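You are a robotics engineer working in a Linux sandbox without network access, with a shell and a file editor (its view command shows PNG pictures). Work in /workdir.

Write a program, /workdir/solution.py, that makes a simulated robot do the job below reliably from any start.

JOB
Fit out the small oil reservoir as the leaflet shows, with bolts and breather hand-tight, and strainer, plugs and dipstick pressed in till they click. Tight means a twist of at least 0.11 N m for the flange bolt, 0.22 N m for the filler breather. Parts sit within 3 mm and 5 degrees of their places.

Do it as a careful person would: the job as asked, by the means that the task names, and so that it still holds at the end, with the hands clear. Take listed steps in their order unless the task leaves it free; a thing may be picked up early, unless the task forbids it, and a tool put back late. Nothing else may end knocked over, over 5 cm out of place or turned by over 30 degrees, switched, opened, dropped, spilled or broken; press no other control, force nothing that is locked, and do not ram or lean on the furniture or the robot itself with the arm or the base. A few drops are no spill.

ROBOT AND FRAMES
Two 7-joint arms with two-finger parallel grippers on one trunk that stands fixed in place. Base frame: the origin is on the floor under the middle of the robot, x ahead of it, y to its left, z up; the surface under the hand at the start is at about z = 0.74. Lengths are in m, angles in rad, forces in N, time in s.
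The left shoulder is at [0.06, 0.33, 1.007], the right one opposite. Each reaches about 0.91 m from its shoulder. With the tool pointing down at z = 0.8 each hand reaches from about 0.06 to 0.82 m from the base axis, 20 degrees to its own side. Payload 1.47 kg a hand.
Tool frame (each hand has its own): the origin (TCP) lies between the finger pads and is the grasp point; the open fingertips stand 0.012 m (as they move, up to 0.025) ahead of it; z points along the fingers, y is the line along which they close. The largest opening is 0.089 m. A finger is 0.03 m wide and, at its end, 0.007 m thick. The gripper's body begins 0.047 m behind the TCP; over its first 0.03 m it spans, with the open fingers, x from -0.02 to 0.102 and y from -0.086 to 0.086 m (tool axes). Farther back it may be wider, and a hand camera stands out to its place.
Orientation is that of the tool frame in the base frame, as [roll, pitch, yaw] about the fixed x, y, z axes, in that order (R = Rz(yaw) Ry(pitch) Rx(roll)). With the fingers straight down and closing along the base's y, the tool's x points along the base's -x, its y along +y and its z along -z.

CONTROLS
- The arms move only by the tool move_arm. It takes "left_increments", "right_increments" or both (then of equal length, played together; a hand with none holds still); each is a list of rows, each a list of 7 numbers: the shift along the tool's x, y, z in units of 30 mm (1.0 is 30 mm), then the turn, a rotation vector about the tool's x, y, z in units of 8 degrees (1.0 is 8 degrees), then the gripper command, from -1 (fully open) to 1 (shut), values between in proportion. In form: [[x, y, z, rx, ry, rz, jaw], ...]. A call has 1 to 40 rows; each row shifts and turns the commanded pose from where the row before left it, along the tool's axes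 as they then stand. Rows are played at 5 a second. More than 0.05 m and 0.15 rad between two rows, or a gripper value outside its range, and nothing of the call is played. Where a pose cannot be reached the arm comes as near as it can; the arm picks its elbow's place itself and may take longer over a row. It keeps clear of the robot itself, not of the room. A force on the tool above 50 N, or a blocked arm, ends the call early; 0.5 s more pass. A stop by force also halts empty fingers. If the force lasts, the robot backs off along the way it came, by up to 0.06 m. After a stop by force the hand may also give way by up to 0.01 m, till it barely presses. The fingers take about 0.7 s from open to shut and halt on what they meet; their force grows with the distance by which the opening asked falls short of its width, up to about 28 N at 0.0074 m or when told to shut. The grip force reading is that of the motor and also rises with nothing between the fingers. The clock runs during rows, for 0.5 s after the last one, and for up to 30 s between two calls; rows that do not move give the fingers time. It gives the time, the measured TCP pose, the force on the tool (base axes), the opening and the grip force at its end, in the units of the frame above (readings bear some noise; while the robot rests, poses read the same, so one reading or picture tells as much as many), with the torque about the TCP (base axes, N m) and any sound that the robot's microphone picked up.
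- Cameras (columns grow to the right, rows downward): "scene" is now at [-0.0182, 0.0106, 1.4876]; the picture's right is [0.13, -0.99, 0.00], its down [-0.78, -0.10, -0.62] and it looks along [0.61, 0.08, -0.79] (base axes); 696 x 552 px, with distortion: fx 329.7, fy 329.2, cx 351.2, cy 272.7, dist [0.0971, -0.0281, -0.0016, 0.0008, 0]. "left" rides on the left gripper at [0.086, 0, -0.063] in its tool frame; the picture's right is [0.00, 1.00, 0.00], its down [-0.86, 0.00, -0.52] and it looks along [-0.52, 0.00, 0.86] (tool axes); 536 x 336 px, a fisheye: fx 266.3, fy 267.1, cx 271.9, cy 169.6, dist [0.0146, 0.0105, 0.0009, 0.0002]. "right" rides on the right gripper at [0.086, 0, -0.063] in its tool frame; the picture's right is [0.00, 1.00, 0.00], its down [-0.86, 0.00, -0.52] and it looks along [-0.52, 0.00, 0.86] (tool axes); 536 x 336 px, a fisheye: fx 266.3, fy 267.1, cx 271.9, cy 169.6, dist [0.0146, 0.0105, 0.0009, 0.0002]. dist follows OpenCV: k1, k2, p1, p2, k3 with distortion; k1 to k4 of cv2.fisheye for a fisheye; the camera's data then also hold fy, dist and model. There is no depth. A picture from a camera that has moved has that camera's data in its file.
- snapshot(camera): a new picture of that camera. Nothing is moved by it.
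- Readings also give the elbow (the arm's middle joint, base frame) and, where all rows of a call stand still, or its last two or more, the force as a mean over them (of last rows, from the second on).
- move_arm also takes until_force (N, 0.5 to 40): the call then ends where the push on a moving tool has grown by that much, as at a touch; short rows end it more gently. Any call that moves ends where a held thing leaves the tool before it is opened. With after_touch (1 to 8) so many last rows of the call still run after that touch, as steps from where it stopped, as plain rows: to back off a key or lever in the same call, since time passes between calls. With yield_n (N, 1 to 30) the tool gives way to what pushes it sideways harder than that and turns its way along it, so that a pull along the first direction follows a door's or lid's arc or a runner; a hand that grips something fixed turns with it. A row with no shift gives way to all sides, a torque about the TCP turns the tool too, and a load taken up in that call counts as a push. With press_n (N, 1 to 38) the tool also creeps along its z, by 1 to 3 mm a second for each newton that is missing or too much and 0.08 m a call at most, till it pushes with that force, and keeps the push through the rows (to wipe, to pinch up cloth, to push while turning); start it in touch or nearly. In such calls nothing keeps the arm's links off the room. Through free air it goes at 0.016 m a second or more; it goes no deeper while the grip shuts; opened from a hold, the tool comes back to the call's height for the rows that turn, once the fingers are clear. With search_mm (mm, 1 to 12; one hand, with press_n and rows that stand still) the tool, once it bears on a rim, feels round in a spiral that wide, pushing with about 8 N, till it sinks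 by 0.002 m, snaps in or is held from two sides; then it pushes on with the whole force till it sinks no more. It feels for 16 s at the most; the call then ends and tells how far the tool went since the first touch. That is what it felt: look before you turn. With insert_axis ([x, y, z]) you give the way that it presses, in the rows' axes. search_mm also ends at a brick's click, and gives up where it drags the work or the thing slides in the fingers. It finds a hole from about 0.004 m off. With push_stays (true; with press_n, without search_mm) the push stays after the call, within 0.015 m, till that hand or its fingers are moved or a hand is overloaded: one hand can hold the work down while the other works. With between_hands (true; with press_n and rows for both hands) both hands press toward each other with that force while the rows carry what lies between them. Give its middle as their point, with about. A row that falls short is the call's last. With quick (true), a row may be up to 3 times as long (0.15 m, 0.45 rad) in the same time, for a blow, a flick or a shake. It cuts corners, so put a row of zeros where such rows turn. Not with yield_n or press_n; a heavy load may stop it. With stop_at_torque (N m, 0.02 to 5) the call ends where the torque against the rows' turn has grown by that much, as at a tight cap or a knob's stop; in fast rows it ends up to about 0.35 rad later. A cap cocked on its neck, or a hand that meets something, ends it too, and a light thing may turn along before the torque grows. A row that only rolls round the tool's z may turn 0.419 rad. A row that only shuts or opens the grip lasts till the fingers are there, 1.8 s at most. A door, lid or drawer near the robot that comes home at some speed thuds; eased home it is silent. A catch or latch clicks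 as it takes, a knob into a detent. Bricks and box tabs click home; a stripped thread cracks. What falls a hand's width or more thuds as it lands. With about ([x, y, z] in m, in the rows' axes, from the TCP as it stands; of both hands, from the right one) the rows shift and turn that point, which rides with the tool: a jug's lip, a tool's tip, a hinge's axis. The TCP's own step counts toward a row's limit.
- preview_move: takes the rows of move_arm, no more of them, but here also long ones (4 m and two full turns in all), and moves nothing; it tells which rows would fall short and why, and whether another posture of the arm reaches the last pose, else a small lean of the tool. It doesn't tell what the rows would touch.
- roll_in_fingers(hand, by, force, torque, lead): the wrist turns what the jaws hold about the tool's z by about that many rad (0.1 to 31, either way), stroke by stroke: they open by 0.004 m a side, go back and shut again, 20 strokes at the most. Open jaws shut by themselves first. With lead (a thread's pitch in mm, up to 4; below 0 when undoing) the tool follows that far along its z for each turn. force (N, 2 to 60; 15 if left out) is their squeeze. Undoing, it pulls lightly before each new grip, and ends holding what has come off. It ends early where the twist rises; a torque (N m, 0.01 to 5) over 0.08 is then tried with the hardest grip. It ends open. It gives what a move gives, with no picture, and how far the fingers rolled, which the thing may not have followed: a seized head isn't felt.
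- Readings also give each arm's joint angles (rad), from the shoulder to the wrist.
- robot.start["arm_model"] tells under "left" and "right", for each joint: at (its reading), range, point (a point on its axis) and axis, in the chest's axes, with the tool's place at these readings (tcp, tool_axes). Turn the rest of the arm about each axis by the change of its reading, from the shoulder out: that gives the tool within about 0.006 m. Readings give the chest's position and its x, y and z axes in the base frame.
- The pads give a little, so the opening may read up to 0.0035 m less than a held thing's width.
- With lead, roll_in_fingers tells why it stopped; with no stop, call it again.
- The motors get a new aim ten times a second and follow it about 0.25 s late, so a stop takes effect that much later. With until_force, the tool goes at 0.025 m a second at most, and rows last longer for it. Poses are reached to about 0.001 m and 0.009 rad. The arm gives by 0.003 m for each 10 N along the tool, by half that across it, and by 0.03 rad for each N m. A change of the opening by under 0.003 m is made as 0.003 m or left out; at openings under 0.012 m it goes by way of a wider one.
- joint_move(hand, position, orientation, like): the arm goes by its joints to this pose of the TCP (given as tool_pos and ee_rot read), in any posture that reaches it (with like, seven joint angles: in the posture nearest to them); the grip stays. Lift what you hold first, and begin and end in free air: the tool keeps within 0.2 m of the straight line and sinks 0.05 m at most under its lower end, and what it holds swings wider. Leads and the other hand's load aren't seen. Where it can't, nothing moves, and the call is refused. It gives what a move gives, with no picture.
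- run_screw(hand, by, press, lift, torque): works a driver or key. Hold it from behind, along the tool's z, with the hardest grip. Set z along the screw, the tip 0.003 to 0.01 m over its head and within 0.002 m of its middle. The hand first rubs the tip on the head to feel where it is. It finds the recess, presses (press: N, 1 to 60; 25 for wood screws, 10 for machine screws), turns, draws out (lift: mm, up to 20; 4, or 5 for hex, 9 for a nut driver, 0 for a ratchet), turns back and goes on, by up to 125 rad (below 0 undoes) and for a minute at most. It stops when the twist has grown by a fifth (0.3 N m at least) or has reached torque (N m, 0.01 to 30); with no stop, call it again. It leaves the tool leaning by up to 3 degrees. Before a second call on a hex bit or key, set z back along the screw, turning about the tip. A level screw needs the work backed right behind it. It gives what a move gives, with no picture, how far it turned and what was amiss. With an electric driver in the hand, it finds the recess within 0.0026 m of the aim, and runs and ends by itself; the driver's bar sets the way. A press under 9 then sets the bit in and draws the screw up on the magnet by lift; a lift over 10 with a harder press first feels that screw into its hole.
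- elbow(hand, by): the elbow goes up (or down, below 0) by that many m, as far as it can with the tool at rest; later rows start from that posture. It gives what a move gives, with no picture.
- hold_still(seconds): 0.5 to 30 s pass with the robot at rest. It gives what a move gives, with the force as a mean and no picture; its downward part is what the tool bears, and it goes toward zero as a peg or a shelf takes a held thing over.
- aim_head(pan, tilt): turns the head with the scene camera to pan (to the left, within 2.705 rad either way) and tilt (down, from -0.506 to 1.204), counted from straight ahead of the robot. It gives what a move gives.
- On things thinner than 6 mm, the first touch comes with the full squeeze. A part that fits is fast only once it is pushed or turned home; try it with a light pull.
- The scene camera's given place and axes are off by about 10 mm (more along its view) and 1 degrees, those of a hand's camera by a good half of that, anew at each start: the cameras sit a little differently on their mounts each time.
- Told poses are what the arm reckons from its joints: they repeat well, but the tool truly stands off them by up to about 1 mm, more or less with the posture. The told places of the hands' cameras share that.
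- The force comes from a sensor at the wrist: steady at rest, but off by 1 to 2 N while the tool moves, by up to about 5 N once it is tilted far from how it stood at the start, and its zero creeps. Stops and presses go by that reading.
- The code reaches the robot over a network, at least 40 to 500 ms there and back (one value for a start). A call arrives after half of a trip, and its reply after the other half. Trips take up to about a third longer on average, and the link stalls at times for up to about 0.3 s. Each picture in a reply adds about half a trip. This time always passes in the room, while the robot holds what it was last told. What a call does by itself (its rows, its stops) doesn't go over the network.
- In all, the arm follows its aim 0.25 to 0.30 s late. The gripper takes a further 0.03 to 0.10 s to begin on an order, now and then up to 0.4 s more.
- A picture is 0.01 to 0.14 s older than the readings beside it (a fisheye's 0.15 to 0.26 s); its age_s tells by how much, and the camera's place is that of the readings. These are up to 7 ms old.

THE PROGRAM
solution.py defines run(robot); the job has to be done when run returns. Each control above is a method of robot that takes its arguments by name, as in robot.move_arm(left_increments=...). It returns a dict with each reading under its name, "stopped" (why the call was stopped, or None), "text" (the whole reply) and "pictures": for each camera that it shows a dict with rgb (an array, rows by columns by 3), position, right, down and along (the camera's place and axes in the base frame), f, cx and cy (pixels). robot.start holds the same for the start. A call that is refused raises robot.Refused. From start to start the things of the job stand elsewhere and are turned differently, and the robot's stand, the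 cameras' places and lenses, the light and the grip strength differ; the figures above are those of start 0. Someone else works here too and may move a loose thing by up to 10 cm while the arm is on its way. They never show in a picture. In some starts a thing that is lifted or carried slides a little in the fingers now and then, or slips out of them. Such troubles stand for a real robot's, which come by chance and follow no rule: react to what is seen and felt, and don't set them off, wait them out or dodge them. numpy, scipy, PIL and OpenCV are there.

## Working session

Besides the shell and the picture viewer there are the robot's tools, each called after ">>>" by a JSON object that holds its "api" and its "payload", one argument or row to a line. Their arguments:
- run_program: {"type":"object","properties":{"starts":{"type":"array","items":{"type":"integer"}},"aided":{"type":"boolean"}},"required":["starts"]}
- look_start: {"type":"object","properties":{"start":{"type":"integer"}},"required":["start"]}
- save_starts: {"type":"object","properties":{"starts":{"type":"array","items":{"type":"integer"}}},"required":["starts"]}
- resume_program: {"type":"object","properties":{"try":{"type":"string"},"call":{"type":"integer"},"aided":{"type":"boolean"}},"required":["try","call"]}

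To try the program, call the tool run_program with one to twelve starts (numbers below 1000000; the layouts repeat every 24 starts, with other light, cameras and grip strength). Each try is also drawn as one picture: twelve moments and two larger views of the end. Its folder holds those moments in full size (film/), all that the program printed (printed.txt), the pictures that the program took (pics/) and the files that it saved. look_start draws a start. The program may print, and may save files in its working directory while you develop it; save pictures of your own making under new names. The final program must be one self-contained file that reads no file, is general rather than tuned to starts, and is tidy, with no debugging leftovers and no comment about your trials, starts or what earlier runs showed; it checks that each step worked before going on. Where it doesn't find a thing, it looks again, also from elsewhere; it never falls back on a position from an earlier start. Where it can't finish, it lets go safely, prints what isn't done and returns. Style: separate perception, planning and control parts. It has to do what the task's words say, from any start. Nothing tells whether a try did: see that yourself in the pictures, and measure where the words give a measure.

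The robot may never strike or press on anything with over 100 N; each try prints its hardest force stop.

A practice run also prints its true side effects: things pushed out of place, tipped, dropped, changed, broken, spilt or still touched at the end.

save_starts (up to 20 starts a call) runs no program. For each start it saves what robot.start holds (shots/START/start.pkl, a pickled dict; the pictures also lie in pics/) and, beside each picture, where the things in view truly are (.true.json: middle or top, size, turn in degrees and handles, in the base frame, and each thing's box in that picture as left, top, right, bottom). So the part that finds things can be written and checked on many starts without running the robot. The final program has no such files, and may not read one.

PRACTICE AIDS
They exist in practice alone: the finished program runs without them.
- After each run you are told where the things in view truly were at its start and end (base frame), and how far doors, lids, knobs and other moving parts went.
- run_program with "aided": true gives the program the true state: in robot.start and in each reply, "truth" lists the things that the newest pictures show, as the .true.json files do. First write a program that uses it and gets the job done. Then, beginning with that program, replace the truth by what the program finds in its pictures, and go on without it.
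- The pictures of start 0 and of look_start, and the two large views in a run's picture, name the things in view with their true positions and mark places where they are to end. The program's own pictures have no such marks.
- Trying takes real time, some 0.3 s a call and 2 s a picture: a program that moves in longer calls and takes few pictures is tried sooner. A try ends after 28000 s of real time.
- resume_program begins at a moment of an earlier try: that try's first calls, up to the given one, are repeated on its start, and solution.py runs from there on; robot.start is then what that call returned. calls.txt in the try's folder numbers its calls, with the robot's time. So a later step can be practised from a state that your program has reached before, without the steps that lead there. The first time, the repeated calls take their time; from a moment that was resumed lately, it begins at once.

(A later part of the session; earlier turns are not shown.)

```bash
cd /workdir && cat src/f_grasping.py
```

```text
def terrain_of(scene, *leaving_out, wary=False):
    """The known things as terrain. A wary one also allows for anything that has not been found."""
    obstacles = scene.solids(*leaving_out)
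    if wary:
        obstacles.append((UNSEEN_PARTS, scene.tank))
    if not scene.all(LEAFLET)[0].known:
        obstacles.append((UNSEEN_LEAFLET, scene.tank))
    return Terrain(scene.tank, obstacles)


@dataclass
class Grasp:
    """How a hand holds a part."""
    kind: Kind
    grip: Grip
    held: Frame             # the part in tool axes
    taken: tuple = (0, 0)   # the lean and roll of the hand as it took the part

    @property
    def lean(self):
        """The lean of the hand at which the part stands upright."""
        return np.arctan2(self.held.axis[0], -self.held.axis[2])

    @property
    def spin(self):
        """The upright part's turn from the hand's heading."""
        return bearing(tool_axes([0, 0, 0, 0, self.lean, 0]) @ self.held.axes[:, 0])

    @property
    def load(self):
        corners = self.kind.shape.corners[::3] if self.kind.radius < 0.05 else skin(self.kind.shape.solids, 0.01)
        return self.held.out(corners)

    def cloud(self, slack):
        """The hand, both shut on the part and opened by `slack`."""
        return np.vstack([hand_cloud(round((self.grip.width + slack) / MM)),
                          skin(fingers(round(self.grip.width / MM)).solids[:2], 7.5 * MM)])

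    def poses(self, point, headings):
        """The tool poses that hold the part upright at this point."""
        return poses_holding(self.held.at, point, np.atleast_1d(headings), self.lean)


@lru_cache(maxsize=None)
def placements(kind, grip, degrees):
    """Rows of x, z (tool axes) and cost: where on the pads the grip's middle may lie, for this lean of the part."""
    tip, axis = fingertip(grip.width), np.array([np.sin(degrees * DEG), -np.cos(degrees * DEG)])
    spots = grid(span(-0.018, 0.018, 1 * MM), tip - span(-0.003, 0.021, 0.5 * MM))

    def inside_pad(along, across):
        points = spots[:, None] + along[:, None] * axis + across[:, None] * [-axis[1], axis[0]]
        return np.minimum(15 * MM - np.abs(points[..., 0]), tip - points[..., 1])

    along = span(-grip.length / 2, grip.length / 2, 0.25 * MM)
    contact = (inside_pad(along, 0 * along) > 1 * MM).mean(1) * grip.length
    usable = contact > min(0.45 * grip.length, 7 * MM) + (0.008 if grip.length > 0.03 else 0)
    for solid in kind.shape.solids if not grip.middle[0] else ():
        low, high = solid.bottom[0, 2] - grip.middle[2], solid.top[0, 2] - grip.middle[2]
        proud = np.linalg.norm(solid.corners[:, :2], axis=1).max() ** 2 - (grip.width / 2) ** 2
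        if proud > 1e-6 and not low < 0 < high:
            along, across = grid(span(low, high, 2 * MM), span(-1, 1, 0.25) * np.sqrt(proud)).T
            usable &= inside_pad(along, across).max(1) < -1.5 * MM
    ends = (np.array([-1, 1]) * kind.half_height - grip.middle[2]) * axis[1]
    usable &= spots[:, 1] + ends.min() - kind.radius * abs(axis[0]) * bool(kind.low_grips) > -0.040
    patch = grid(span(-grip.length / 2, grip.length / 2, 0.5 * MM), span(-1, 1, 0.25) * min(grip.width / 4, 7 * MM))
    costs = 1.5 * (inside_pad(*patch.T) < 1 * MM).mean(1) + 25 * np.abs(spots[:, 0]) + 5 * (tip - spots[:, 1])
    rows, chosen = np.c_[spots, costs][usable], []
    columns = np.round(rows[:, 0] / (3 * MM))
    for column in np.unique(columns):
        same = rows[columns == column]
        same = same[np.argsort(same[:, 2])]
        depths = np.unique(same[same[:, 1] >= same[0, 1], 1])       # from the best one to the shallowest
        chosen += [same[same[:, 1] == z][0] for z in np.unique(depths[np.linspace(0, len(depths) - 1, 4).astype(int)])]
    return np.reshape(chosen, (-1, 3))


def cheapest_first(costs, rest_of, batch=150):
    """Yield (cost, index) by rising cost; `rest_of` gives for some indices the part of it that is slow to work out."""
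    order, waiting = np.argsort(costs), []
    for first in range(0, len(order), batch):
        some = order[first:first + batch]
        waiting = sorted([*waiting, *zip(costs[some] + rest_of(some), some)])
        bound = costs[order[first + batch]] if first + batch < len(order) else np.inf
        while waiting and waiting[0][0] < bound:
            yield waiting.pop(0)


@dataclass
class Move:
    """A pose of one arm at which it takes or leaves a part."""
    arm: Arm
    pose: np.ndarray
    grasp: Grasp
    cost: float
    slack: float = 10 * MM      # by how much the jaws stand wider than the part


HEADINGS = np.arange(24) * 15 * DEG
LEANS = [0, 5, -5, 10, -10, 15, -15, 20, -20, 25, -25, 30, -30, 37, 45, 52, 60]     # degrees


def attitudes(frame, grip):
    """The headings from which a resting thing can be gripped, each with the thing's tilt toward it
    and the angle by which the pads miss its flats."""
    if np.sin(frame.tilt) > 0.1:
        return [(bearing(frame.axis), frame.tilt, 0), (bearing(frame.axis) + np.pi, -frame.tilt, 0)]
    if not grip.spins:
        return [(heading, frame.tilt, 0) for heading in HEADINGS]
    misses = np.array([0, -12, 12, -24, 24]) * DEG if grip.widest > grip.width else [0]
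    return [(frame.yaw - spin + miss, frame.tilt, abs(miss)) for spin in grip.spins for miss in misses]


def bad_luck(thing, heading):
    """The cost of trying a heading again that has failed."""
    return sum(abs(wrap(heading - failed)) < 20 * DEG for failed in thing.failed)


def picks(arm, terrain, thing, grips, max_lean=np.inf):
    """Yield the ways of taking the thing where it rests, the cheapest first.

    `max_lean` bounds the lean that the hand will need to hold it upright.
    """
    frame, options = thing.frame, []
    for index, grip in enumerate(grips):
        for heading, tilt, miss in attitudes(frame, grip):
            toll, extra = (0.5 + miss, grip.widest - grip.width) if miss else (0, 0)
            toll += bad_luck(thing, heading)
            options += [(x, 0, z, heading, lean * DEG, toll + cost + abs(lean) * DEG + 0.4 * (slack < 0.02), slack + extra, index)
                        for lean in LEANS if abs(lean * DEG + tilt) <= max_lean
                        for x, z, cost in placements(thing.kind, grip, round(lean + tilt / DEG)) for slack in (0.02, 0.009)]
    if not options:
        return
    options = np.array(options)
    middles = frame.out(np.array([grip.middle for grip in grips]))
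    poses = poses_holding(options[:, :3], middles[options[:, 7].astype(int)], options[:, 3], options[:, 4])
    rise = 0.1 if thing.kind is DIPSTICK else 0.05

    def rest_of(some):
        costs = np.zeros(len(some))
        for slack in np.unique(options[some, 6]):
            same = options[some, 6] == slack
            costs[same] = rate(arm, terrain, poses[some[same]], Grasp(thing.kind, grips[0], frame).cloud(slack), rise)
        return costs

    for cost, i in cheapest_first(options[:, 5], rest_of):
        grasp = Grasp(thing.kind, grips[int(options[i, 7])], tool_frame(poses[i]).inverse() @ frame, poses[i, 4:])
        yield Move(arm, poses[i], grasp, cost, options[i, 6])


def free_grasps(kind, max_lean):
    """Every way of holding a part by its fitting grip, with its cost, the cheapest first."""
    grip, grasps = kind.grips[0], []
    for lean in (lean for lean in LEANS if abs(lean) * DEG <= max_lean):
        axes = tool_axes([0, 0, 0, 0, lean * DEG, 0]).T
        grasps += [(cost + abs(lean) * DEG, Grasp(kind, grip, Frame(np.array([x, 0, z]) - axes @ grip.middle, axes)))
                   for x, z, cost in placements(kind, grip, lean)]
    return sorted(grasps, key=lambda pair: pair[0])


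def rate_seat(arm, terrain, tank, seat, grasp, headings):
    """The poses that hold the part home on its seat with these headings, and their costs."""
    poses = grasp.poses(tank.out(seat.home), headings)
    return poses, rate(arm, terrain, poses, grasp.cloud(0.011), seat.clear + 0.012, seat.well)


def plan_put(arm, terrain, tank, seat, grasp):
    """The best way of putting the held part on its seat, if there is one."""
    if abs(grasp.lean) > seat.max_lean + 3 * DEG:
        return None
    headings = tank.yaw - grasp.spin + np.array([0, np.pi]) if seat.keyed else HEADINGS
    poses, costs = rate_seat(arm, terrain, tank, seat, grasp, headings)
    best = costs.argmin()
    return Move(arm, poses[best], grasp, costs[best] + abs(grasp.lean)) if np.isfinite(costs[best]) else None


def best_put(arm, terrain, tank, seat):
    """The best way of putting a part on its seat, with the grasp left free."""
    best = None
    for cost, grasp in free_grasps(seat.kind, seat.max_lean):
        if best and cost > best.cost - 0.3:
            break
        put = plan_put(arm, terrain, tank, replace(seat, keyed=False), grasp)
        if put and (best is None or cost + put.cost < best.cost):
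            best = replace(put, cost=cost + put.cost)
    return best


def free_spots(scene, terrain, kind, arms):
    """Seats on the bare bench for standing a part up, handy for these arms, the best first."""
    cells = np.argwhere(np.ones(Terrain.CELLS)[::8, ::8]) * 8
    points = np.c_[Terrain.CORNER + cells * Terrain.CELL, np.full(len(cells), scene.z + kind.half_height)]
    room = ndimage.distance_transform_edt(terrain.layers[Terrain.TIGHT] < scene.z + 3 * MM)[tuple(cells.T)] * Terrain.CELL
    inset = terrain.inset(points)
    costs = (sum(np.abs(arm.distance(points) - 0.45) for arm in arms) - 6 * np.minimum(room - kind.radius, 0.07)
             - 3 * np.minimum(inset, 0.16))
    usable = np.flatnonzero((room > kind.radius + 0.025) & (inset > kind.radius + 0.05))
    return [Seat(kind, scene.tank.into(points[i]), 0, 0.01, 65 * DEG) for i in usable[np.argsort(costs[usable])][:24:3]]


def plan_set_down(arm, scene, terrain, grasp):
    """A pose at which the held part meets a free spot of the bench: upright, or else as it was taken."""
    attitude = (grasp.lean, 0) if grasp.grip in grasp.kind.grips else grasp.taken
    cloud, best = np.vstack([grasp.cloud(0.011), grasp.load]), (np.inf, None)
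    for spot in free_spots(scene, terrain, grasp.kind, [arm]):
        poses = poses_holding(grasp.held.at, scene.tank.out(spot.home), HEADINGS, *attitude)
        poses[:, 2] += scene.z - clouds_at(poses, cloud)[..., 2].min(1)
        costs = rate(arm, terrain, poses, cloud, well=4 * MM)
        if costs.min() < best[0] - 0.3:
            best = costs.min(), poses[costs.argmin()]
    return best[1]


@dataclass
class Handover:
    """The poses at which one hand passes a part to the other."""
    giving: np.ndarray
    taking: np.ndarray
    grasp: Grasp        # of the taking hand
    cost: float


def taking_pose(part, grasp, heading):
    """The tool pose with this heading that has this grasp on the part."""
    tilt = np.arctan2(part.axis @ level(heading), part.axis[2])
    return poses_holding(grasp.held.at, part.at, [heading], [wrap(grasp.lean - tilt)])[0]


def plan_handover(giver, taker, terrain, given, taken):
    """Where the giver, holding the part with `given`, can offer it for the taker to get the grasp `taken`."""
    offer, best = grid(span(0.34, 0.52, 0.06), [-0.1, 0, 0.1], terrain.bench + np.array([0.1, 0.16, 0.22, 0.28]),
                       np.array([-110, -90, -70, 70, 90, 110]) * DEG, span(-90, 90, 15) * DEG), None
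    for about in (0, np.pi):
        nominal = taking_pose(tool_frame(np.zeros(6)) @ given.held, taken, about)
        mine, theirs = clouds_at(np.zeros((1, 6)), given.cloud(0.02))[0], clouds_at(nominal[None], taken.cloud(0.02))[0]
        if min(KDTree(mine[a]).query(theirs[b])[0].min() - gap for a, b, gap in (
                (slice(None), slice(None), 2.5 * MM), (slice(None), taken.cloud(0.02)[:, 2] < -0.03, 0.015),
                (given.cloud(0.02)[:, 2] < -0.03, slice(None), 0.015))) < 0:
            continue
        giving = poses_holding(given.held.at, offer[:, :3], offer[:, 3], offer[:, 4])
        leans = wrap(nominal[4] + np.cos(about) * offer[:, 4])
        taking = poses_holding(taken.held.at, offer[:, :3], offer[:, 3] + about, leans)
        apart = (backed(giving, 0.2) - backed(taking, 0.2))[:, 1] * giver.side
        below = terrain.height(offer[:, :3], Terrain.WIDE)
        costs = (0.3 * (offer[:, 4] ** 2 + leans ** 2) + 3 * (offer[:, 2] - terrain.bench) + np.abs(offer[:, 1])
                 + 1.0 * (below > terrain.bench + 0.08) + 10 * np.maximum(0.1 - terrain.inset(offer[:, :3]), 0))
        usable = np.flatnonzero((apart > 0.2) & (np.abs(leans) < 100 * DEG))

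        def rest_of(some):
            total = 0
            for arm, poses, grasp in ((giver, giving[usable[some]], given), (taker, taking[usable[some]], taken)):
                for at in (poses, backed(poses, APPROACH)):
                    blocked = terrain.rise_needed(at, np.vstack([grasp.cloud(0.02), grasp.load])) > 0
                    total = total + np.where(blocked, np.inf, rate(arm, terrain, at, np.zeros((1, 3)), 0.03) / 2)
            return total

        for cost, i in islice(cheapest_first(costs[usable], rest_of, 60), 1):
            if best is None or cost < best.cost:
                best = Handover(giving[usable[i]], taking[usable[i]], taken, cost)
    return best


@dataclass
class Plan:
    """One trip of a part: to its seat, or to a spot on the bench from where it can get there."""
    pick: Move
    handover: Handover = None
    put: Move = None
    seat: Seat = None

    @property
    def cost(self):
        return self.pick.cost + self.put.cost + (self.handover.cost if self.handover else 0)


def plan_carry(arms, terrain, tank, thing, seat):
    """The cheapest way of taking a part to the seat in one hand."""
    best, puts = None, {}
    for arm in arms:
        for pick in picks(arm, terrain, thing, thing.kind.grips, seat.max_lean):
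            if best and pick.cost > best.cost - 0.3:
                break
            grasp = pick.grasp
            key = (arm, *np.round([*grasp.held.at / MM, grasp.lean / DEG, seat.keyed * grasp.spin / DEG]))
            if key not in puts:
                puts[key] = plan_put(arm, terrain, tank, seat, grasp)
                if puts[key] and (best is None or pick.cost + puts[key].cost < best.cost):
                    best = Plan(pick, None, puts[key], seat)
    return best


def plan_turn_over(giver, terrain, thing, put, seat):
    """The cheapest way of handing a part that is not upright to the arm of `put`."""
    for pick in islice(picks(giver, terrain, thing, thing.kind.low_grips), 40):
        handover = plan_handover(giver, put.arm, terrain, pick.grasp, put.grasp)
        if handover:
            return Plan(pick, handover, put, seat)
    return None


def rate_grabs(arm, terrain, thing, gap, tries):
    """Rate rows of heading, lean, roll, and the x and depth of the part on pads that stand this far apart.

    Returns the tool poses, the widths that the jaws will shut on, how much is amiss with each, and their costs.
    """
    kind, tip, (headings, leans, rolls, x, depth) = thing.kind, fingertip(gap), tries.T
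    poses = poses_holding(np.c_[x, 0 * x, tip - depth], thing.frame.out(kind.anchor), headings, leans, rolls)
    axes = tool_axes(poses)
    points = np.float32(thing.frame.out(kind.shape.surface) - poses[:, None, :3]) @ np.float32(axes)

    def inside_pad(points):
        return np.minimum(15 * MM - np.abs(points[..., 0]), tip - points[..., 2])

    standouts = np.where(inside_pad(points) > -1 * MM, np.multiply.outer([-1, 1], points[..., 1]), -1)
    met = np.float32(standouts > standouts.max(2, keepdims=True) - 0.5 * MM)
    touches = (met[:, :, None] @ points)[:, :, 0] / met.sum(2, keepdims=True)
    poses = shifted(poses, axes[..., 1] * touches[..., 1].mean(0)[:, None])
    widths, hold = touches[1, :, 1] - touches[0, :, 1], inside_pad(touches).min(0)
    skew = np.arccos(unit(touches[1] - touches[0])[:, 1].clip(-1, 1))
    hand, beyond = clouds_at(poses, hand_cloud(round(gap / MM))), arm.overreach(poses)
    hits, near = ((hand[..., 2] < terrain.height(hand, layer)).sum(1) for layer in (Terrain.TIGHT, Terrain.SNUG))
    amiss = np.maximum([hits / 4, (2.5 * MM - hold) / MM, (widths + 5 * MM - gap) / MM, (8 * MM - widths) / MM,
                        (skew - 25 * DEG) / (5 * DEG), (beyond + 8 * MM) / (4 * MM), (-0.04 - points[..., 2].min(1)) / 0.005,
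                        (np.abs(arm.swing(poses)) - arm.MAX_SWING) / (5 * DEG)], 0).sum(0)
    costs = (np.abs(leans) + 2 * np.abs(rolls) + 25 * np.abs(x) + 3 * skew + 150 * np.maximum(8 * MM - hold, 0)
             + 0.03 * near + 20 * np.maximum(beyond + 0.03, 0) + bad_luck(thing, headings))
    return poses, widths, amiss, costs


def plan_shift(arms, terrain, thing):
    """A plain grab, from any side, of a part that rests awkwardly: to move it to where there is room.

    Grabs are drawn at random, then ever closer round the best ones so far.
    """
    kind, frame, moves = thing.kind, thing.frame, []
    random, gap = np.random.default_rng(thing.setbacks), 2 * kind.radius + 8 * MM
    low, high = np.array([[-180, -35, -55, -13, 2], [180, 60, 55, 13, 18]]) * [DEG, DEG, DEG, MM, MM]
    for arm in arms if gap < OPENING else ():
        tries = random.uniform(low, high, (3000, 5))
        for spread in 0.1 * 0.8 ** np.arange(12):
            poses, widths, amiss, costs = rate_grabs(arm, terrain, thing, gap, tries)
            best = np.argsort(2 * amiss + (amiss > 0) + costs)[:100]
            scatter = random.normal(0, spread * (high - low), (1000, 5))
            tries = np.vstack([tries[best], np.clip(tries[best].repeat(10, 0) + scatter, low, high)])
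        for i in best[amiss[best] == 0]:
            held = tool_frame(poses[i]).inverse() @ frame
            grip = Grip(frame.into(poses[i, :3]), 0, widths[i], give=widths[i] - 3 * MM)
            way_in = np.array([raised(poses[i], height) for height in (0, 0.015, 0.03, 0.05)])
            if np.isfinite(rate(arm, terrain, way_in, hand_cloud(round(gap / MM)), 0)).all():
                moves.append(Move(arm, poses[i], Grasp(kind, grip, held, poses[i, 4:]), costs[i], gap - widths[i]))
                break
    return Plan(min(moves, key=lambda move: move.cost)) if moves else None


def pairings(arms, scene, seats):
    """Loose parts, each with one of these seats and the arm that is handiest for both; the best first."""
    things = [thing for thing in scene.things if thing.known and not thing.seat and thing.kind in [s.kind for s in seats]]

    def effort(arm, thing, seat):
        reaches = np.array([arm.distance(thing.frame.at), arm.distance(scene.tank.out(seat.home))])
        return (reaches / 0.7) ** 6 @ [1, thing.frame.tilt < 6 * DEG] + 1000 * (thing.kind is not seat.kind)

    efforts = np.array([effort(arm, thing, seat) for thing in things for seat in seats for arm in arms])
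    efforts = efforts.reshape(len(things), len(seats), len(arms))
    pairs = [(things[i].setbacks, efforts[i, j].min(), i, j) for i, j in zip(*linear_sum_assignment(efforts.min(2)))]
    return [(things[i], seats[j], arms[efforts[i, j].argmin()]) for *_, i, j in sorted(pairs) if things[i].kind is seats[j].kind]


def plan_trip(arms, scene, thing, seat):
    """The next trip that brings the part nearer to its seat, if there is one."""
    terrain = terrain_of(scene, thing)
    puts = sorted(filter(None, (best_put(arm, terrain, scene.tank, seat) for arm in arms)), key=lambda put: put.cost)
    if not puts:
        return None

    def trip_to(target, ends):
        plans = [plan_carry([put.arm for put in ends], terrain, scene.tank, thing, target)]
        if thing.frame.tilt > 6 * DEG:
            plans += [plan_turn_over(giver, terrain, thing, put, target) for put in ends for giver in arms if giver is not put.arm]
        return min(filter(None, plans), key=lambda plan: plan.cost, default=None)

    best = trip_to(seat, puts)
    to_beat = best.pick.cost + best.put.cost - puts[0].cost - DETOUR if best else np.inf
    for arm in arms if to_beat > 0 else ():
        for spot in free_spots(scene, terrain, thing.kind, [arm, puts[0].arm]):
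            put = best_put(arm, terrain, scene.tank, spot)
            plan = put and trip_to(spot, [put])
            if plan and plan.pick.cost + plan.put.cost < to_beat:
                best, to_beat = plan, plan.pick.cost + plan.put.cost
            if put:
                break
    if best is None or len(thing.failed) > 2:
        return plan_shift(arms, terrain, thing) or best
    return best


@dataclass
class Strokes:
    """How an arm screws a part in: with this grasp, from the highest heading down to the lowest, again and again."""
    arm: Arm
    grasp: Grasp
    highest: float
    lowest: float
    cost: float


def plan_strokes(arm, terrain, tank, seat):
    """The grasp and the range of headings with which this arm best screws the part in, if it can."""
    headings, best = arm.outward(tank.out(seat.home)) + span(-150, 150, 15) * DEG, None
    for cost, grasp in free_grasps(seat.kind, seat.max_lean):
        if best and cost > best.cost - 0.3:
            break
        costs = rate_seat(arm, terrain, tank, replace(seat, clear=0.02), grasp, headings)[1]
        for first, last in ((a, b) for a in range(len(costs)) for b in range(a + 6, len(costs))):
            total = cost + abs(grasp.lean) + costs[first:last + 1].max() + 6 / (last - first)
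            if np.isfinite(total) and (best is None or total < best.cost):
                best = Strokes(arm, grasp, headings[last], headings[first], total)
    return best


def plan_tap(arm, terrain, points):
    """The best way of bringing the shut fingertips down on one of these points, if there is one."""
    index, headings, leans = grid(np.arange(len(points)), HEADINGS, np.array([0, 12, 24]) * DEG).T
    local = np.c_[-15 * MM * (leans > 0), 0 * leans, np.full(len(leans), fingertip(0))]
    poses = poses_holding(local, points[index.astype(int)], headings, leans)
    costs = rate(arm, terrain, poses, hand_cloud(0), well=8 * MM) + 3 * leans
    return Move(arm, poses[costs.argmin()], None, costs.min()) if np.isfinite(costs.min()) else None
```

```bash
cd /workdir && cat src/e_planning.py
```

```text
# ======================================================================================
# Planning
# ======================================================================================

APPROACH = 0.09     # how far the hands are drawn back before and after a handover
DETOUR = 2.0        # the cost of standing a part on the bench and taking it again

# Where things may stand that have not been found yet, in the reservoir's axes.
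UNSEEN_PARTS = Shape([block(-400, 600, -800, 800, -136, -5)], step=1)
UNSEEN_LEAFLET = Shape([block(190, 600, -800, 800, -136, 135)], step=1)


class Arm:
    """One arm's kinematics, with the elbow kept up."""
    FREE = [0, 1, 3, 4, 5, 6]
    MAX_SWING = 165 * DEG       # of the heading, from straight away from the shoulder

    def __init__(self, name, start):
        model = start["arm_model"][name]
        chest = Frame(np.array(start["chest position"]), np.array(start["chest axes"]).T)
        self.name, self.zero, self.limits = name, np.array(model["at"]), np.array(model["range"])
        self.points, self.axes = chest.out(np.array(model["point"])), unit(np.array(model["axis"]) @ chest.axes.T)
        self.tool = chest @ Frame(np.array(model["tcp"]), Rotation.from_matrix(np.array(model["tool_axes"]).T).as_matrix())
        self.shoulder, self.sense = self.points[0], np.sign(self.axes[0, 2])
        self.side = np.sign(self.shoulder[1])
        self.wrist = self.tool.into(self.points[5])
        self.length = np.linalg.norm(self.points[[0, 5]] - self.points[3], axis=1).sum()    # from shoulder to wrist

    def outward(self, points):
        return bearing(points[..., :3] - self.shoulder)

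    def swing(self, poses):
        return wrap(poses[..., 3] - self.outward(poses))

    def distance(self, point):
        return np.linalg.norm((point[..., :3] - self.shoulder)[..., :2], axis=-1)

    def overreach(self, poses):
        """By how much the arm is too short for each pose; below 0, how much it has to spare."""
        x, y, z = ((self.shoulder - poses[:, None, :3]) @ tool_axes(poses))[:, 0].T
        return np.hypot(np.hypot(x, y) - np.hypot(*self.wrist[:2]), z - self.wrist[2]) - self.length

    def forward(self, angles):
        """The TCP, the tool's axes, and each joint's point and axis, for rows of joint angles."""
        turns = turn(((angles - self.zero)[..., None] * self.axes).reshape(-1, 3)).reshape(-1, 7, 3, 3)
        axes, shift = np.tile(np.eye(3), (len(angles), 1, 1)), np.zeros((len(angles), 3))
        joint_points, joint_axes = [], []
        for i in range(7):
            joint_points.append(axes @ self.points[i] + shift)
            joint_axes.append(axes @ self.axes[i])
            axes = axes @ turns[:, i]
            shift = joint_points[-1] - axes @ self.points[i]
        return axes @ self.tool.at + shift, axes @ self.tool.axes, np.stack(joint_points, 1), np.stack(joint_axes, 1)

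    def solve(self, poses):
        """Joint angles for these poses, and the strain of each (infinite where out of reach)."""
        wanted = tool_axes(poses)
        angles = np.tile([0, 0.3, 0, 1.8, 0, 1.1, 0], (len(poses), 1))
        angles[:, 0], angles[:, 6] = self.sense * self.outward(poses), -self.sense * self.swing(poses)
        low, high = self.limits.T + [[0.08], [-0.08]]
        low[3], low[5] = 0.62, 0.2      # short of the stretched arm and the stretched wrist
        beyond = (self.overreach(poses) > 0) | (np.abs(self.swing(poses)) > self.MAX_SWING)
        todo = np.flatnonzero(~beyond)
        for _ in range(18):
            if not len(todo):
                break
            at, axes, joint_points, joint_axes = self.forward(angles[todo])
            error = np.c_[poses[todo, :3] - at, 0.15 * np.cross(axes, wanted[todo], axis=1).sum(2)]
            off = np.linalg.norm(error, axis=1) > 0.5 * MM
            slopes = np.concatenate([np.cross(joint_axes, at[:, None] - joint_points), 0.3 * joint_axes], 2)
            slopes, todo = slopes[off][:, self.FREE], todo[off]
            step = np.linalg.solve(slopes @ slopes.transpose(0, 2, 1) + 1e-4 * np.eye(6), slopes @ error[off, :, None])[..., 0]
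            angles[todo[:, None], self.FREE] += step * 0.5 / np.maximum(np.abs(step).max(1, keepdims=True), 0.5)
            angles = np.clip(angles, low, high)
        strain = (2 * np.maximum(1.0 - angles[:, 3], 0) + np.maximum(angles[:, 3] - 2.7, 0)
                  + 2 * np.maximum(0.45 - angles[:, 5], 0) + np.maximum(np.abs(angles[:, 6]) - 2.3, 0))
        strain[todo] = strain[beyond] = np.inf
        return angles, strain

    def forearm(self, angles):
        """Points on the underside of the wrist and forearm."""
        joints = self.forward(angles)[2]
        middles = joints[:, 5, None] + np.linspace(0, 1, 6)[:, None] * (joints[:, 3] - joints[:, 5])[:, None]
        ball = np.vstack([ring(60, -15, count=8), ring(35, -50, count=6), [[0, 0, -0.06]]])
        return (middles[:, :, None] + ball).reshape(len(angles), -1, 3)


class Terrain:
    """How high things stand over each spot, padded by each of MARGINS (sideways, upward, over the bench)."""
    CELL, CORNER, CELLS = 2.5 * MM, np.array([-0.05, -0.95]), (520, 760)
    TIGHT, SNUG, EASY, WIDE = range(4)
    MARGINS = np.array([(0, 0.8, -1), (5, 2, 1.5), (10, 4, 3), (17.5, 20, 25)]) * MM

    def __init__(self, tank, obstacles):
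        self.tank, self.bench = tank, tank.at[2] - BENCH_BELOW_FLANGE
        tops = np.zeros(self.CELLS, np.float32)
        pieces = [frame.out(solid.corners) for shape, frame in obstacles for solid in shape.solids]
        for corners in sorted(pieces, key=lambda corners: corners[:, 2].max()):
            cells = np.round((corners[:, :2] - self.CORNER) / self.CELL).astype(np.int32)
            cv2.fillConvexPoly(tops, cv2.convexHull(cells[:, ::-1].copy()), float(corners[:, 2].max()))
        self.layers = []
        for sideways, upward, over_bench in self.MARGINS:
            disc = cv2.getStructuringElement(cv2.MORPH_ELLIPSE, (2 * round(sideways / self.CELL) + 1,) * 2)
            self.layers.append(np.maximum(cv2.dilate(tops, disc) + upward, self.bench + over_bench))

    def inset(self, points):
        """How far these points are inside the bench's edge."""
        local = self.tank.into(points)
        return np.minimum(local - BENCH_TOP.min(0), BENCH_TOP.max(0) - local)[:, :2].min(1)

    def height(self, points, layer):
        i, j = (np.clip((points[..., k] - self.CORNER[k]) / self.CELL + 0.5, 0, self.CELLS[k] - 1).astype(np.int32)
                for k in (0, 1))
        return self.layers[layer][i, j]

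    def room(self, points, layer):
        """The least height of each set of points over the terrain; below 0 they run into it."""
        return (points[..., 2] - self.height(points, layer)).min(-1)

    def rise_needed(self, poses, cloud):
        """How far each pose has to be raised for this cloud (tool axes) to travel freely."""
        return np.maximum(-self.room(clouds_at(poses, cloud), self.WIDE), 0)


def clouds_at(poses, cloud):
    return (cloud.astype(np.float32) @ tool_axes(poses).astype(np.float32).transpose(0, 2, 1)
            + poses[:, None, :3].astype(np.float32))


def rate(arm, terrain, poses, cloud, rise=0.05, well=0):
    """The cost of coming down by `rise` to each pose; infinite if it is out of reach or runs into something."""
    costs = np.full(len(poses), np.inf)
    points = clouds_at(raised(poses, well), cloud)
    fits = np.flatnonzero(terrain.room(points, Terrain.TIGHT) >= 0)
    if len(fits):
        angles, strain = arm.solve(np.vstack([poses[fits], raised(poses[fits], rise)]))
        costs[fits] = (strain.reshape(2, -1).max(0) + 0.03 * np.abs(arm.swing(poses[fits]))
                       + 1.2 * (terrain.room(points[fits], Terrain.SNUG) < 0)
                       + 0.3 * (terrain.room(points[fits], Terrain.EASY) < 0))
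        costs[fits[terrain.room(arm.forearm(angles[:len(fits)]), Terrain.EASY) < 0]] = np.inf
    return costs


def plan_route(arm, terrain, start, goal, cloud):
    """The poses of a way up from `start`, across the terrain, and down to `goal`."""
    across = plan_crossing(arm, terrain, start, goal, cloud)
    up, down = (plan_climb(arm, terrain, pose, top[2], cloud) for pose, top in ((start, across[0]), (goal, across[-1])))
    if len(up) > 2 or len(down) > 2:
        across = plan_crossing(arm, terrain, up[-1], down[-1], cloud)
    return np.array([*up[:-1], across[0]]), across, np.array([across[-1], *down[-2::-1]])


def plan_climb(arm, terrain, pose, height, cloud):
    """Poses from this one up to this height: straight up if the arm reaches so far, else easing it step by step."""
    poses = [pose, shifted(pose, UP * (height - pose[2]))]
    if height - pose[2] < 0.01 or arm.overreach(poses[1][None])[0] < -6 * MM:
        return poses
    aside, tip = [0, -6 * MM, 6 * MM], [0, -4 * DEG, 4 * DEG]
    steps, poses = grid(aside, aside, [0.01], [0], tip, tip), [pose]
    while poses[-1][2] < height:
        tries = poses[-1] + steps
        poses.append(tries[np.argmin(rate(arm, terrain, tries, cloud, 0) + 0.02 * np.count_nonzero(steps, 1))])
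    return poses


def plan_crossing(arm, terrain, start, goal, cloud):
    """The poses of a way from over `start` to over `goal` that clears the terrain.

    The start's heading is counted on from the bearing of the arm, so that it tells the way round.
    """
    def with_swing(pose, swing):
        return np.r_[pose[:3], swing, pose[4:]]

    def drawn_in(pose, distance):
        nearer = pose.copy()
        nearer[:2] = (arm.shoulder + level(arm.outward(pose)) * min(distance, arm.distance(pose)))[:2]
        return nearer

    first, last = with_swing(start, start[3] - arm.outward(start)), with_swing(goal, arm.swing(goal))
    middle = (first + last) / 2
    scatter = np.random.default_rng(0).uniform(-1, 1, (24, 2, 6)) * [0.1, 0.1, 0, 40 * DEG, 40 * DEG, 0]
    detours = np.linspace(first, last, 4)[1:3] + scatter
    best = None
    for stops in ([], [drawn_in(middle, 0.55)], [drawn_in(middle * [1, 1, 1, 1, 0, 0], 0.5)],
                  [drawn_in(first, arm.distance(first) - 0.12), drawn_in(last, arm.distance(last) - 0.12)], *detours):
        corners = [first, *stops, last]
        poses = np.vstack([np.linspace(a, b, 2 + int(np.linalg.norm((b - a) * [1, 1, 1, 0.13, 0.3, 0.3]) / 0.012))[:-1]
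                           for a, b in zip(corners, corners[1:])] + [last])
        poses[:, 3] += arm.outward(poses)
        poses[:, 2] = upper_hull(ndimage.maximum_filter1d(poses[:, 2] + terrain.rise_needed(poses, cloud), 3))
        misses = np.isinf(arm.solve(poses[1:-1:2])[1]).sum()
        if best is None or misses < best[0]:
            best = misses, poses
        if not misses:
            break
    return best[1]


def upper_hull(values):
    """The lowest arch that lies over all these values."""
    knots = [0]
    while knots[-1] < len(values) - 1:
        rest = np.arange(knots[-1] + 1, len(values))
        knots.append(rest[np.argmax((values[rest] - values[knots[-1]]) / (rest - knots[-1]))])
    return np.interp(np.arange(len(values)), knots, values[knots])


def plan_view(arm, terrain, now, target, distance, slant, earlier=(), sightlines=None):
    """A pose from which the hand's camera shows the target, from another side than `earlier` eyes."""
    swing, lean, scale, aside = grid(span(-160, 160, 20) * DEG, span(-15, 45, 15) * DEG,
                                     [1, 1.3, 1.7], np.array([0, -14, 14]) * DEG).T
    dip = CAMERA_DIP + aside
    local = CAMERA_AT + distance * scale[:, None] * np.c_[-np.sin(dip), 0 * dip, np.cos(dip)]
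    poses = poses_holding(local, target, arm.outward(target) + swing, lean)
    eyes = poses[:, :3] + tool_axes(poses) @ CAMERA_AT
    towards = unit(eyes - target)
    cost = (1.5 * np.abs(np.arccos(towards[:, 2]) - slant) + 1.5 * (scale - 1) + np.abs(aside) + 0.4 * np.abs(lean)
            + 0.1 * np.abs(arm.swing(poses) - arm.swing(now)) + 0.5 * np.linalg.norm(poses[:, :3] - now[:3], axis=1))
    for eye in earlier:
        cost += 3 * np.maximum(45 * DEG - np.arccos(np.clip(towards @ unit(eye - target), -1, 1)), 0)
    for toll, ways in ((4, towards), (0.8, towards * [-1, -1, 1])):     # what hides it, and what steel would mirror
        rays = target + span(0.02, 0.2, 0.01)[:, None] * ways[:, None]
        cost += toll * ((sightlines or terrain).room(rays, Terrain.SNUG) < 0)
    angles, strain = arm.solve(poses)
    for i in np.argsort(cost + strain):
        if np.isinf(strain[i]):
            break
        if (not terrain.rise_needed(poses[[i]], hand_cloud(89))[0]
                and terrain.room(arm.forearm(angles[[i]]), Terrain.WIDE)[0] > 0):
            return poses[i]
    return None
```

```bash
cd /workdir && cat src/h_job.py
```

```text
# ======================================================================================
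# The job
# ======================================================================================

BENCH = 0.74
# Spots to look at, from the reservoir's middle, to see all of the bench.
SURVEY = np.array([(-0.17, 0.1), (-0.12, 0.4), (0.08, 0.35), (0.17, 0.1),
                   (-0.17, -0.1), (-0.12, -0.4), (0.15, -0.38), (0.18, -0.15)])


class Fitter:
    """Does the leaflet's steps: looks, plans one trip of a part, makes it, checks it, and so on."""

    def __init__(self, robot):
        self.link = Link(robot)
        self.hands = [Hand(self.link, name) for name in ("left", "right")]
        self.arms = [hand.arm for hand in self.hands]
        self.scene = None
        self.searches = 0

    # ---- Hands

    def hand_of(self, arm):
        return self.hands[self.arms.index(arm)]

    def park(self, hand):
        if not hand.parked:
            hand.travel(hand.home, terrain_of(self.scene, wary=True))
            with suppress(Trouble):
                hand.unwind(hand.home)

    def use(self, arm):
        """The hand of this arm, with its elbow up and the other hand out of its way."""
        for hand in self.hands:
            if hand.arm is not arm or abs(hand.read("joint angles")[2]) > 1.2:
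                self.park(hand)
        return self.hand_of(arm)

    def nearest_hand(self, point):
        return self.use(min(self.hands, key=lambda hand: hand.arm.distance(point) + 0.12 * hand.parked).arm)

    def release(self, hand):
        """Open the jaws a little and lift them off. Returns what they held."""
        thing = hand.thing and hand.let_go()
        hand.open(hand.gap + 0.011)
        hand.glide(raised(hand.pose, 0.05) if abs(hand.pose[4]) < 1 else backed(hand.pose, 0.05), step=0.02)
        return thing

    def recover(self):
        """Put down whatever is held and bring both hands to their parking places."""
        for hand in sorted(self.hands, key=lambda hand: bool(hand.thing)):
            for put_down in (self.set_down, self.set_down, self.lower):
                if hand.thing:
                    with suppress(Trouble):
                        put_down(hand)
            if not hand.parked:
                try:
                    self.release(hand)
                    self.park(hand)
                except Trouble:
                    with suppress(Trouble):
                        hand.follow([raised(hand.pose, 0.1)], step=0.02)
                        hand.unwind(hand.home)

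    # ---- Looking

    def look_at(self, hand, point, count, distance, slant, terrain, sightlines, earlier=()):
        """Views of this point from different sides, also from those of the `earlier` views."""
        views = []
        for _ in range(count):
            pose = plan_view(hand.arm, terrain, hand.pose, point, distance, slant,
                             [view.camera.at for view in (*earlier, *views)], sightlines)
            if pose is not None:
                hand.travel(pose, terrain)
                views.append(hand.look())
        return views

    def get_bearings(self):
        for hand in self.hands:
            hand.unwind(hand.home)
        for pan, tilt in ((0, 0.85), (0.25, 0.75), (-0.25, 0.95)):
            self.link.call("aim_head", pan=pan, tilt=tilt)
            rough, match = find_tank(View(self.link.call("snapshot", camera="scene")["pictures"]["scene"]), BENCH)
            if match > 0.5:
                break
        else:
            raise Trouble("the reservoir is not in sight")
        self.scene = Scene(rough)
        for hand in self.hands:
            self.calibrate(self.use(hand.arm), rough)
        self.search(self.scene.things)

    def calibrate(self, hand, rough):
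        """Find how the hand's camera sits, and where the reservoir is for this hand, by sight and by touch."""
        terrain, views, eyes, hand.tank = terrain_of(self.scene, wary=True), [], [], rough
        while len(views) < 4:
            pose = plan_view(hand.arm, terrain, hand.pose, hand.tank.at, 0.19, 25 * DEG, eyes[-3:])
            if pose is None or len(eyes) > 9:
                raise Trouble(f"the {hand.name} camera does not show the reservoir clearly")
            hand.travel(pose, terrain)
            view = hand.look()
            eyes.append(view.camera.at)
            view.tank, share = tank_in_view(view, hand.tank, 0.01 if views else 0.04)
            if share > 0.55:
                views.append(view)
                hand.mount, hand.tank = calibrate(views, rough, 2 * MM)
        self.scene.tank = hand.tank
        tap = plan_tap(hand.arm, terrain_of(self.scene, wary=True), hand.tank.out(grid([-0.03, 0.03], [-0.05, 0.05], [0])))
        over = tap and self.tap(hand, tap.pose, 0.012, terrain)
        if over is not None:
            hand.mount, hand.tank = calibrate(views, hand.tank.moved(UP * over), 0.4 * MM)
        for view in views:
            view.mount(hand.mount)
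        self.scene.tank, hand.bench_tint = hand.tank, bench_tint(views, hand.tank)

    def tap(self, hand, pose, margin, terrain):
        """How far over this pose the shut fingertips meet something; None if they meet nothing."""
        hand.shut()
        hand.travel(raised(pose, margin), terrain)
        hand.settle(raised(pose, margin))
        over = hand.pose[2] - pose[2] if hand.touch(raised(pose, -0.008)) else None
        hand.glide(raised(hand.pose, 0.04))
        return over

    def search(self, wanted):
        """Look for lost things round their last places, then for the wanted ones all over the bench."""
        scene = self.scene
        for thing in scene.lost():
            if thing.frame is not None and not thing.known:
                scene.find(self.survey(np.r_[thing.frame.at[:2], scene.z + 0.01], 3, 20 * DEG))
        for last_chance in (False, False, True):
            if all(thing.known for thing in wanted):
                break
            if last_chance:
                scene.mistakes.clear()
            shift = level(2.4 * self.searches) * 0.05 * bool(self.searches)
            slant, self.searches = (8 + 12 * (self.searches % 3)) * DEG, self.searches + 1
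            spots = scene.tank.out(np.c_[SURVEY, np.full(len(SURVEY), 0.01 - BENCH_BELOW_FLANGE)] + shift)
            scene.find([view for spot, on_right in zip(spots, SURVEY[:, 1] < 0)
                        for view in self.survey(spot, 1, slant, self.arms[int(on_right != last_chance)])])

    def survey(self, point, count, slant, arm=None):
        hand = self.use(arm) if arm else self.nearest_hand(point)
        hand.open(OPENING)
        return self.look_at(hand, point, count, 0.31, slant, terrain_of(self.scene, wary=True),
                            Terrain(self.scene.tank, [(TANK, self.scene.tank)]))

    def inspect(self, hand, thing):
        """Measure a loose part from close by, and make sure that its neighbours are where they were."""
        scene, kind = self.scene, thing.kind
        hand.open(OPENING)
        views = self.look_at(hand, thing.frame.out(kind.anchor), 2, 0.2 if kind.radius > 0.05 else 0.16,
                             (35, 22, 45)[(thing.setbacks - 1) % 3] * DEG, terrain_of(scene), terrain_of(scene, thing))
        moved = scene.notice_changes(views, thing)
        if not views or not scene.measure(thing, views):
            raise Trouble(f"the {kind.name} is not where it was")
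        if moved:
            self.search([])
        return views

    def find_on_seat(self, thing, seat):
        """Look whether the part sits on this seat; from two more sides before denying it."""
        scene, views = self.scene, []
        point = scene.tank.out(seat.home + seat.kind.anchor)
        hand = self.nearest_hand(point)
        hand.open(OPENING)
        for count in (1, 2):
            views += self.look_at(hand, point, count, 0.2 if seat.kind.radius > 0.05 else 0.16, 40 * DEG,
                                  terrain_of(scene, wary=not thing.known), terrain_of(scene, thing), views)
            if views and scene.find_on_seat(thing, seat, views, hand.tank):
                return True
        return False

    # ---- Bringing a part

    def pick(self, hand, thing, move, views):
        scene, kind, grasp = self.scene, thing.kind, move.grasp
        over, gap = raised(move.pose, 0.05), grasp.grip.width + move.slack
        thing.failed += (move.pose[3],)
        roomy = terrain_of(scene, thing).room(clouds_at(over[None], hand_cloud(89)), Terrain.EASY)[0] > 0
        hand.open(OPENING if roomy else gap)
        hand.travel(over, terrain_of(scene))
        view = hand.look()
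        thing.frame = refine(kind, [view, *views], thing.frame, scene.solids(thing))
        if scene.notice_changes([view]):
            raise Trouble(f"something has moved round the {kind.name}")
        pose = np.r_[move.pose[:3] + thing.frame.at - tool_frame(move.pose).out(grasp.held.at), move.pose[3:]]
        hand.open(gap)
        if hand.touch(pose, force=4) and hand.miss(pose) > 2.5 * MM:
            raise Trouble(f"the fingers met something on their way to the {kind.name}")
        hand.settle(pose)
        held = hand.tool.inverse() @ thing.frame
        if not hand.grip(grasp.grip):
            if hand.gap < 3 * MM:
                scene.distrust(thing)
            raise Trouble(f"the fingers did not shut on the {kind.name} as they should")
        hand.grasp = replace(grasp, held=Frame(held.at - [0, held.out(grasp.grip.middle)[1], 0], grasp.held.axes))
        hand.thing, thing.known = thing, False

    def check_grasp(self, hand):
        """Correct the grasp by what the hand's camera shows, and return that view."""
        view, grasp = hand.look(), hand.grasp
        held, share = fit_in_hand(grasp.kind, view, grasp.held, self.scene.solids())
        note('in hand', grasp.kind.name, (held.at - grasp.held.at) * 1e3, rotvec_of(held.axes @ grasp.held.axes.T) / DEG, share, truth=(grasp.kind, view.tool @ held))
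        if share < 0.2:
            raise Trouble(f"the {grasp.kind.name} has shifted in the fingers")
        hand.grasp = replace(grasp, held=held)
        return view

    def hand_over(self, giver, taker, handover):
        terrain, taken = terrain_of(self.scene), handover.grasp
        giver.travel(backed(handover.giving, APPROACH), terrain)
        taker.open(taken.grip.width + 0.02)
        taker.travel(backed(handover.taking, APPROACH), terrain)
        giver.glide(handover.giving)
        part = giver.tool @ giver.grasp.held
        taker.glide(backed(taking_pose(part, taken, handover.taking[3]), 0.04))
        views = [taker.look(), giver.look()]
        seen, share = fit_offered(taken.kind, views, part, [screen for view in views for screen in view.fingers])
        note('offered', (seen.at - part.at) * 1e3, share, truth=(taken.kind, seen))
        if share < 0.2:
            raise Trouble(f"the {taken.kind.name} has shifted in the fingers")
        pose = taking_pose(seen, taken, handover.taking[3])
        if taker.touch(pose, force=4):
            raise Trouble("the fingers met something at the handover")
        taker.settle(pose)
        held = taker.tool.inverse() @ seen
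        if not taker.grip(taken.grip):
            raise Trouble("the second hand did not get hold of the part")
        taker.thing, taker.grasp = giver.let_go(), replace(taken, held=Frame(held.at * [1, 0, 1], taken.held.axes))
        giver.open(giver.gap + 0.02)
        taker.glide(backed(pose, APPROACH))
        giver.glide(backed(handover.giving, APPROACH))
        self.park(giver)

    def put(self, hand, move, seat):
        """Bring the held part onto its seat, press it in if it is to click, and let go."""
        scene, tank, heading = self.scene, hand.tank, move.pose[3]
        hand.travel(raised(move.pose, seat.clear + 0.012), terrain_of(scene))
        for attempt in range(4):
            view, grasp = self.check_grasp(hand), hand.grasp
            tank = scene.sight_seat([view], tank, seat, [(seat.kind.shape, view.tool @ grasp.held)])
            note('seat', (tank.out(seat.home) - hand.tank.out(seat.home)) * 1e3, tank.yaw, hand.tank.yaw)
            if seat.keyed:
                heading += wrap(tank.yaw - grasp.spin - heading, np.pi)
            pose = grasp.poses(tank.out(seat.home), heading)[0]
            if self.insert(hand, seat, pose, feel=attempt > 0):
                break
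            hand.glide(raised(hand.pose, max(seat.clear + 0.012 - self.height(hand, seat), 0.005)), step=0.01)
        else:
            raise Trouble(f"the {seat.kind.name} does not go in")
        note('put', (hand.pose - pose)[:3] * 1e3)
        thing = hand.let_go()
        scene.record(thing, Frame(tank.out(seat.home), about_z(heading + grasp.spin)))
        thing.seat, thing.turned, thing.done = seat, 0, seat.clicks
        self.release(hand)

    def insert(self, hand, seat, pose, feel):
        """Lower the held part toward the pose that holds it home, feeling for the hole if told to.

        Tells whether it went in: with a click, or so that it holds against a light pull, if it is to.
        """
        hand.settle(raised(pose, seat.clear + 0.004))
        self.link.clicked = False
        hand.touch(raised(pose, seat.bears - 0.004))
        note('touch', (hand.pose - pose)[:3] * 1e3)
        entered = self.has_entered(hand, seat)
        if feel and not entered:
            hand.feel_in()
            note('felt', (hand.pose - pose)[:3] * 1e3)
            entered = self.has_entered(hand, seat)
        if not entered or not seat.clicks:
            return entered
        hand.press_home()
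        return self.link.clicked or hand.touch(raised(hand.pose, 0.006))

    @staticmethod
    def height(hand, seat):
        """Of the held part over its home."""
        return (hand.tool.out(hand.grasp.held.at) - hand.tank.out(seat.home))[2]

    def has_entered(self, hand, seat):
        """Whether the held part is down in its seat. If the hand stands too high, the part may have slid in it."""
        if self.height(hand, seat) > seat.bears + 3 * MM:
            self.check_grasp(hand)
        return self.height(hand, seat) <= seat.bears + 3 * MM

    def set_down(self, hand):
        """Leave the held part on a free spot of the bench."""
        terrain = terrain_of(self.scene)
        pose = plan_set_down(hand.arm, self.scene, terrain, hand.grasp)
        if pose is None:
            raise Trouble(f"there is no room to put the {hand.thing.kind.name} down")
        hand.travel(raised(pose, 0.02), terrain)
        hand.touch(raised(pose, -0.01))
        self.release(hand).known = True

    def lower(self, hand):
        """Leave the held part on whatever is straight beneath it."""
        hand.touch(shifted(hand.pose, UP * (self.scene.z - hand.pose[2])))
        self.release(hand)

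    def look_for(self, seats):
        """Look for the lost parts of these seats: first on a seat over which one was lost, then on the bench."""
        scene = self.scene
        for seat in seats:
            for thing in scene.lost(seat.kind):
                over_it = thing.frame and np.hypot(*(scene.tank.into(thing.frame.at) - seat.home)[:2]) < 0.03
                if over_it and self.find_on_seat(thing, seat) and not seat.clicks:
                    thing.seat = seat
        if lost := scene.lost(*(seat.kind for seat in seats)):
            self.search(lost)

    def advance(self, seats):
        """Make one trip of a part toward one of these seats."""
        scene = self.scene
        choices = pairings(self.arms, scene, seats)
        if not choices:
            raise Trouble(f"no {seats[0].kind.name} is in sight")
        thing, seat, arm = choices[0]
        thing.setbacks += 1
        views = self.inspect(self.use(arm), thing)
        plan = plan_trip(self.arms, scene, thing, seat)
        if plan is None:
            scene.distrust(thing)
            raise Trouble(f"no way to take the {thing.kind.name} was found")
        note('plan', thing.kind.name, plan.pick.arm.name, plan.pick.pose[4] / DEG, plan.pick.cost, bool(plan.handover), plan.seat is seat, plan.put.cost if plan.put else 'shift', truth=(thing.kind, thing.frame))
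        hand = self.use(plan.pick.arm)
        self.pick(hand, thing, plan.pick, views)
        hand.glide(raised(hand.pose, 0.1 if thing.kind is DIPSTICK else 0.04), step=0.015)
        if plan.handover:
            giver, hand = hand, self.hand_of(plan.put.arm)
            self.hand_over(giver, hand, plan.handover)
        if plan.seat is seat:
            self.put(hand, plan.put, seat)
        else:
            self.set_down(hand)
        thing.setbacks, thing.failed = 0, ()

    # ---- Making a part fast

    def finish(self, thing):
        """Make sure that a part is on its seat, and screw it in if that is to be done."""
        if not thing.turned and not self.find_on_seat(thing, thing.seat):
            thing.seat = None
            raise Trouble(f"the {thing.kind.name} does not sit on its seat")
        if thing.seat.tight:
            self.screw(thing)
        thing.done = True

    def screw(self, thing):
        scene, seat = self.scene, thing.seat
        terrain = terrain_of(scene, thing)
        ways = [way for hand in self.hands if (way := plan_strokes(hand.arm, terrain, hand.tank, seat))]
        if not ways:
            raise Trouble(f"neither hand can turn the {thing.kind.name}")
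        way = min(ways, key=lambda way: way.cost + 0.3 * self.hand_of(way.arm).parked)
        hand, grasp = self.use(way.arm), way.grasp
        home = hand.tank.out(seat.home)
        note('strokes', way.arm.name, grasp.lean / DEG, grasp.held.at * 1e3, way.highest - way.lowest)

        def stroke_start():
            heading = way.highest - (way.highest - thing.frame.yaw) % (60 * DEG)
            return raised(grasp.poses(home, heading)[0], max(seat.height(thing.turned), 0))

        hand.open(grasp.grip.width + 0.011)
        hand.travel(raised(stroke_start(), 0.03), terrain_of(scene))
        home = scene.sight_seat([hand.look()], hand.tank, seat).out(seat.home)
        if hand.touch(stroke_start(), force=4):
            raise Trouble(f"the fingers met something on their way to the {thing.kind.name}")
        while seat.height(thing.turned) > -2 * seat.lead:
            hand.settle(stroke_start())
            if self.stroke(hand, thing, grasp.grip, home, stroke_start()[3] - way.lowest):
                if seat.height(thing.turned) > 2 * MM:
                    raise Trouble(f"the {thing.kind.name} binds before it is down")
                self.release(hand)
                return
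            hand.open(grasp.grip.width + 0.011)
            hand.swivel(home, (stroke_start()[3] - hand.pose[3] + 0.5) % (2 * np.pi) - 0.5, pace=0.28, quick=True)
        thing.seat = None
        raise Trouble(f"the {thing.kind.name} does not come tight")

    def stroke(self, hand, thing, grip, home, angle):
        """Grip the part and screw it in by this angle at most. Tells whether it came tight."""
        seat, slack = thing.seat, hand.twist(home)
        if not hand.grip(grip):
            raise Trouble(f"the fingers did not shut on the {thing.kind.name} as they should")
        end, twists = thing.turned + angle, []
        while thing.turned < end - 0.05 or twists:
            before = hand.pose[3]
            if twists:
                hand.swivel(home, -0.02)
                twists.append(hand.twist(home) - slack)
            elif hand.swivel(home, -min(end - thing.turned, 4.5), seat.lead,
                             0.14 if seat.height(thing.turned) > seat.lead else 0.07, stop_at_torque=seat.tight)["stopped"]:
                twists = [0]
            thing.turned += wrap(before - hand.pose[3] - 2.3) + 2.3
            thing.frame = Frame(thing.frame.at, about_z(hand.pose[3]))
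            note('stroke', thing.turned, twists[-1:] or 0, hand.gap * 1e3, hand.read('wrist_force'))
            if twists and max(twists) > (1.5 if len(twists) < 20 else 1.15) * seat.tight:
                return True
            if len(twists) > 25 or len(twists) > 10 and max(twists) < 0.4 * seat.tight:
                twists = []
        return False

    # ---- The steps

    def unfinished(self, seats):
        return [seat for seat in seats if not any(thing.seat is seat and thing.done for thing in self.scene.things)]

    def waiting(self):
        return [thing for thing in self.scene.things if thing.seat and not thing.done]

    def do_step(self, seats):
        for _ in range(6 + 6 * len(seats)):
            try:
                if not self.waiting():
                    self.look_for(self.unfinished(seats))
                if not self.waiting():
                    self.advance(self.unfinished(seats))
                for thing in self.waiting():
                    self.finish(thing)
            except Trouble as trouble:
                print(f"Trying again: {trouble}.")
                self.recover()
            if not self.unfinished(seats):
                return
        raise Trouble("too many tries have failed")


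def run(robot):
    fitter = Fitter(robot)
    try:
        fitter.get_bearings()
        for seats in LEAFLET_STEPS:
            fitter.do_step(seats)
    except Trouble as trouble:
        print(f"Giving up: {trouble}.")
    if fitter.scene:
        fitter.recover()
    seats = [seat for step in LEAFLET_STEPS for seat in step]
    undone = fitter.unfinished(seats) if fitter.scene else seats
    print("Not fitted: " + ", ".join(seat.kind.name for seat in undone) + "." if undone else "All parts are fitted.")
```

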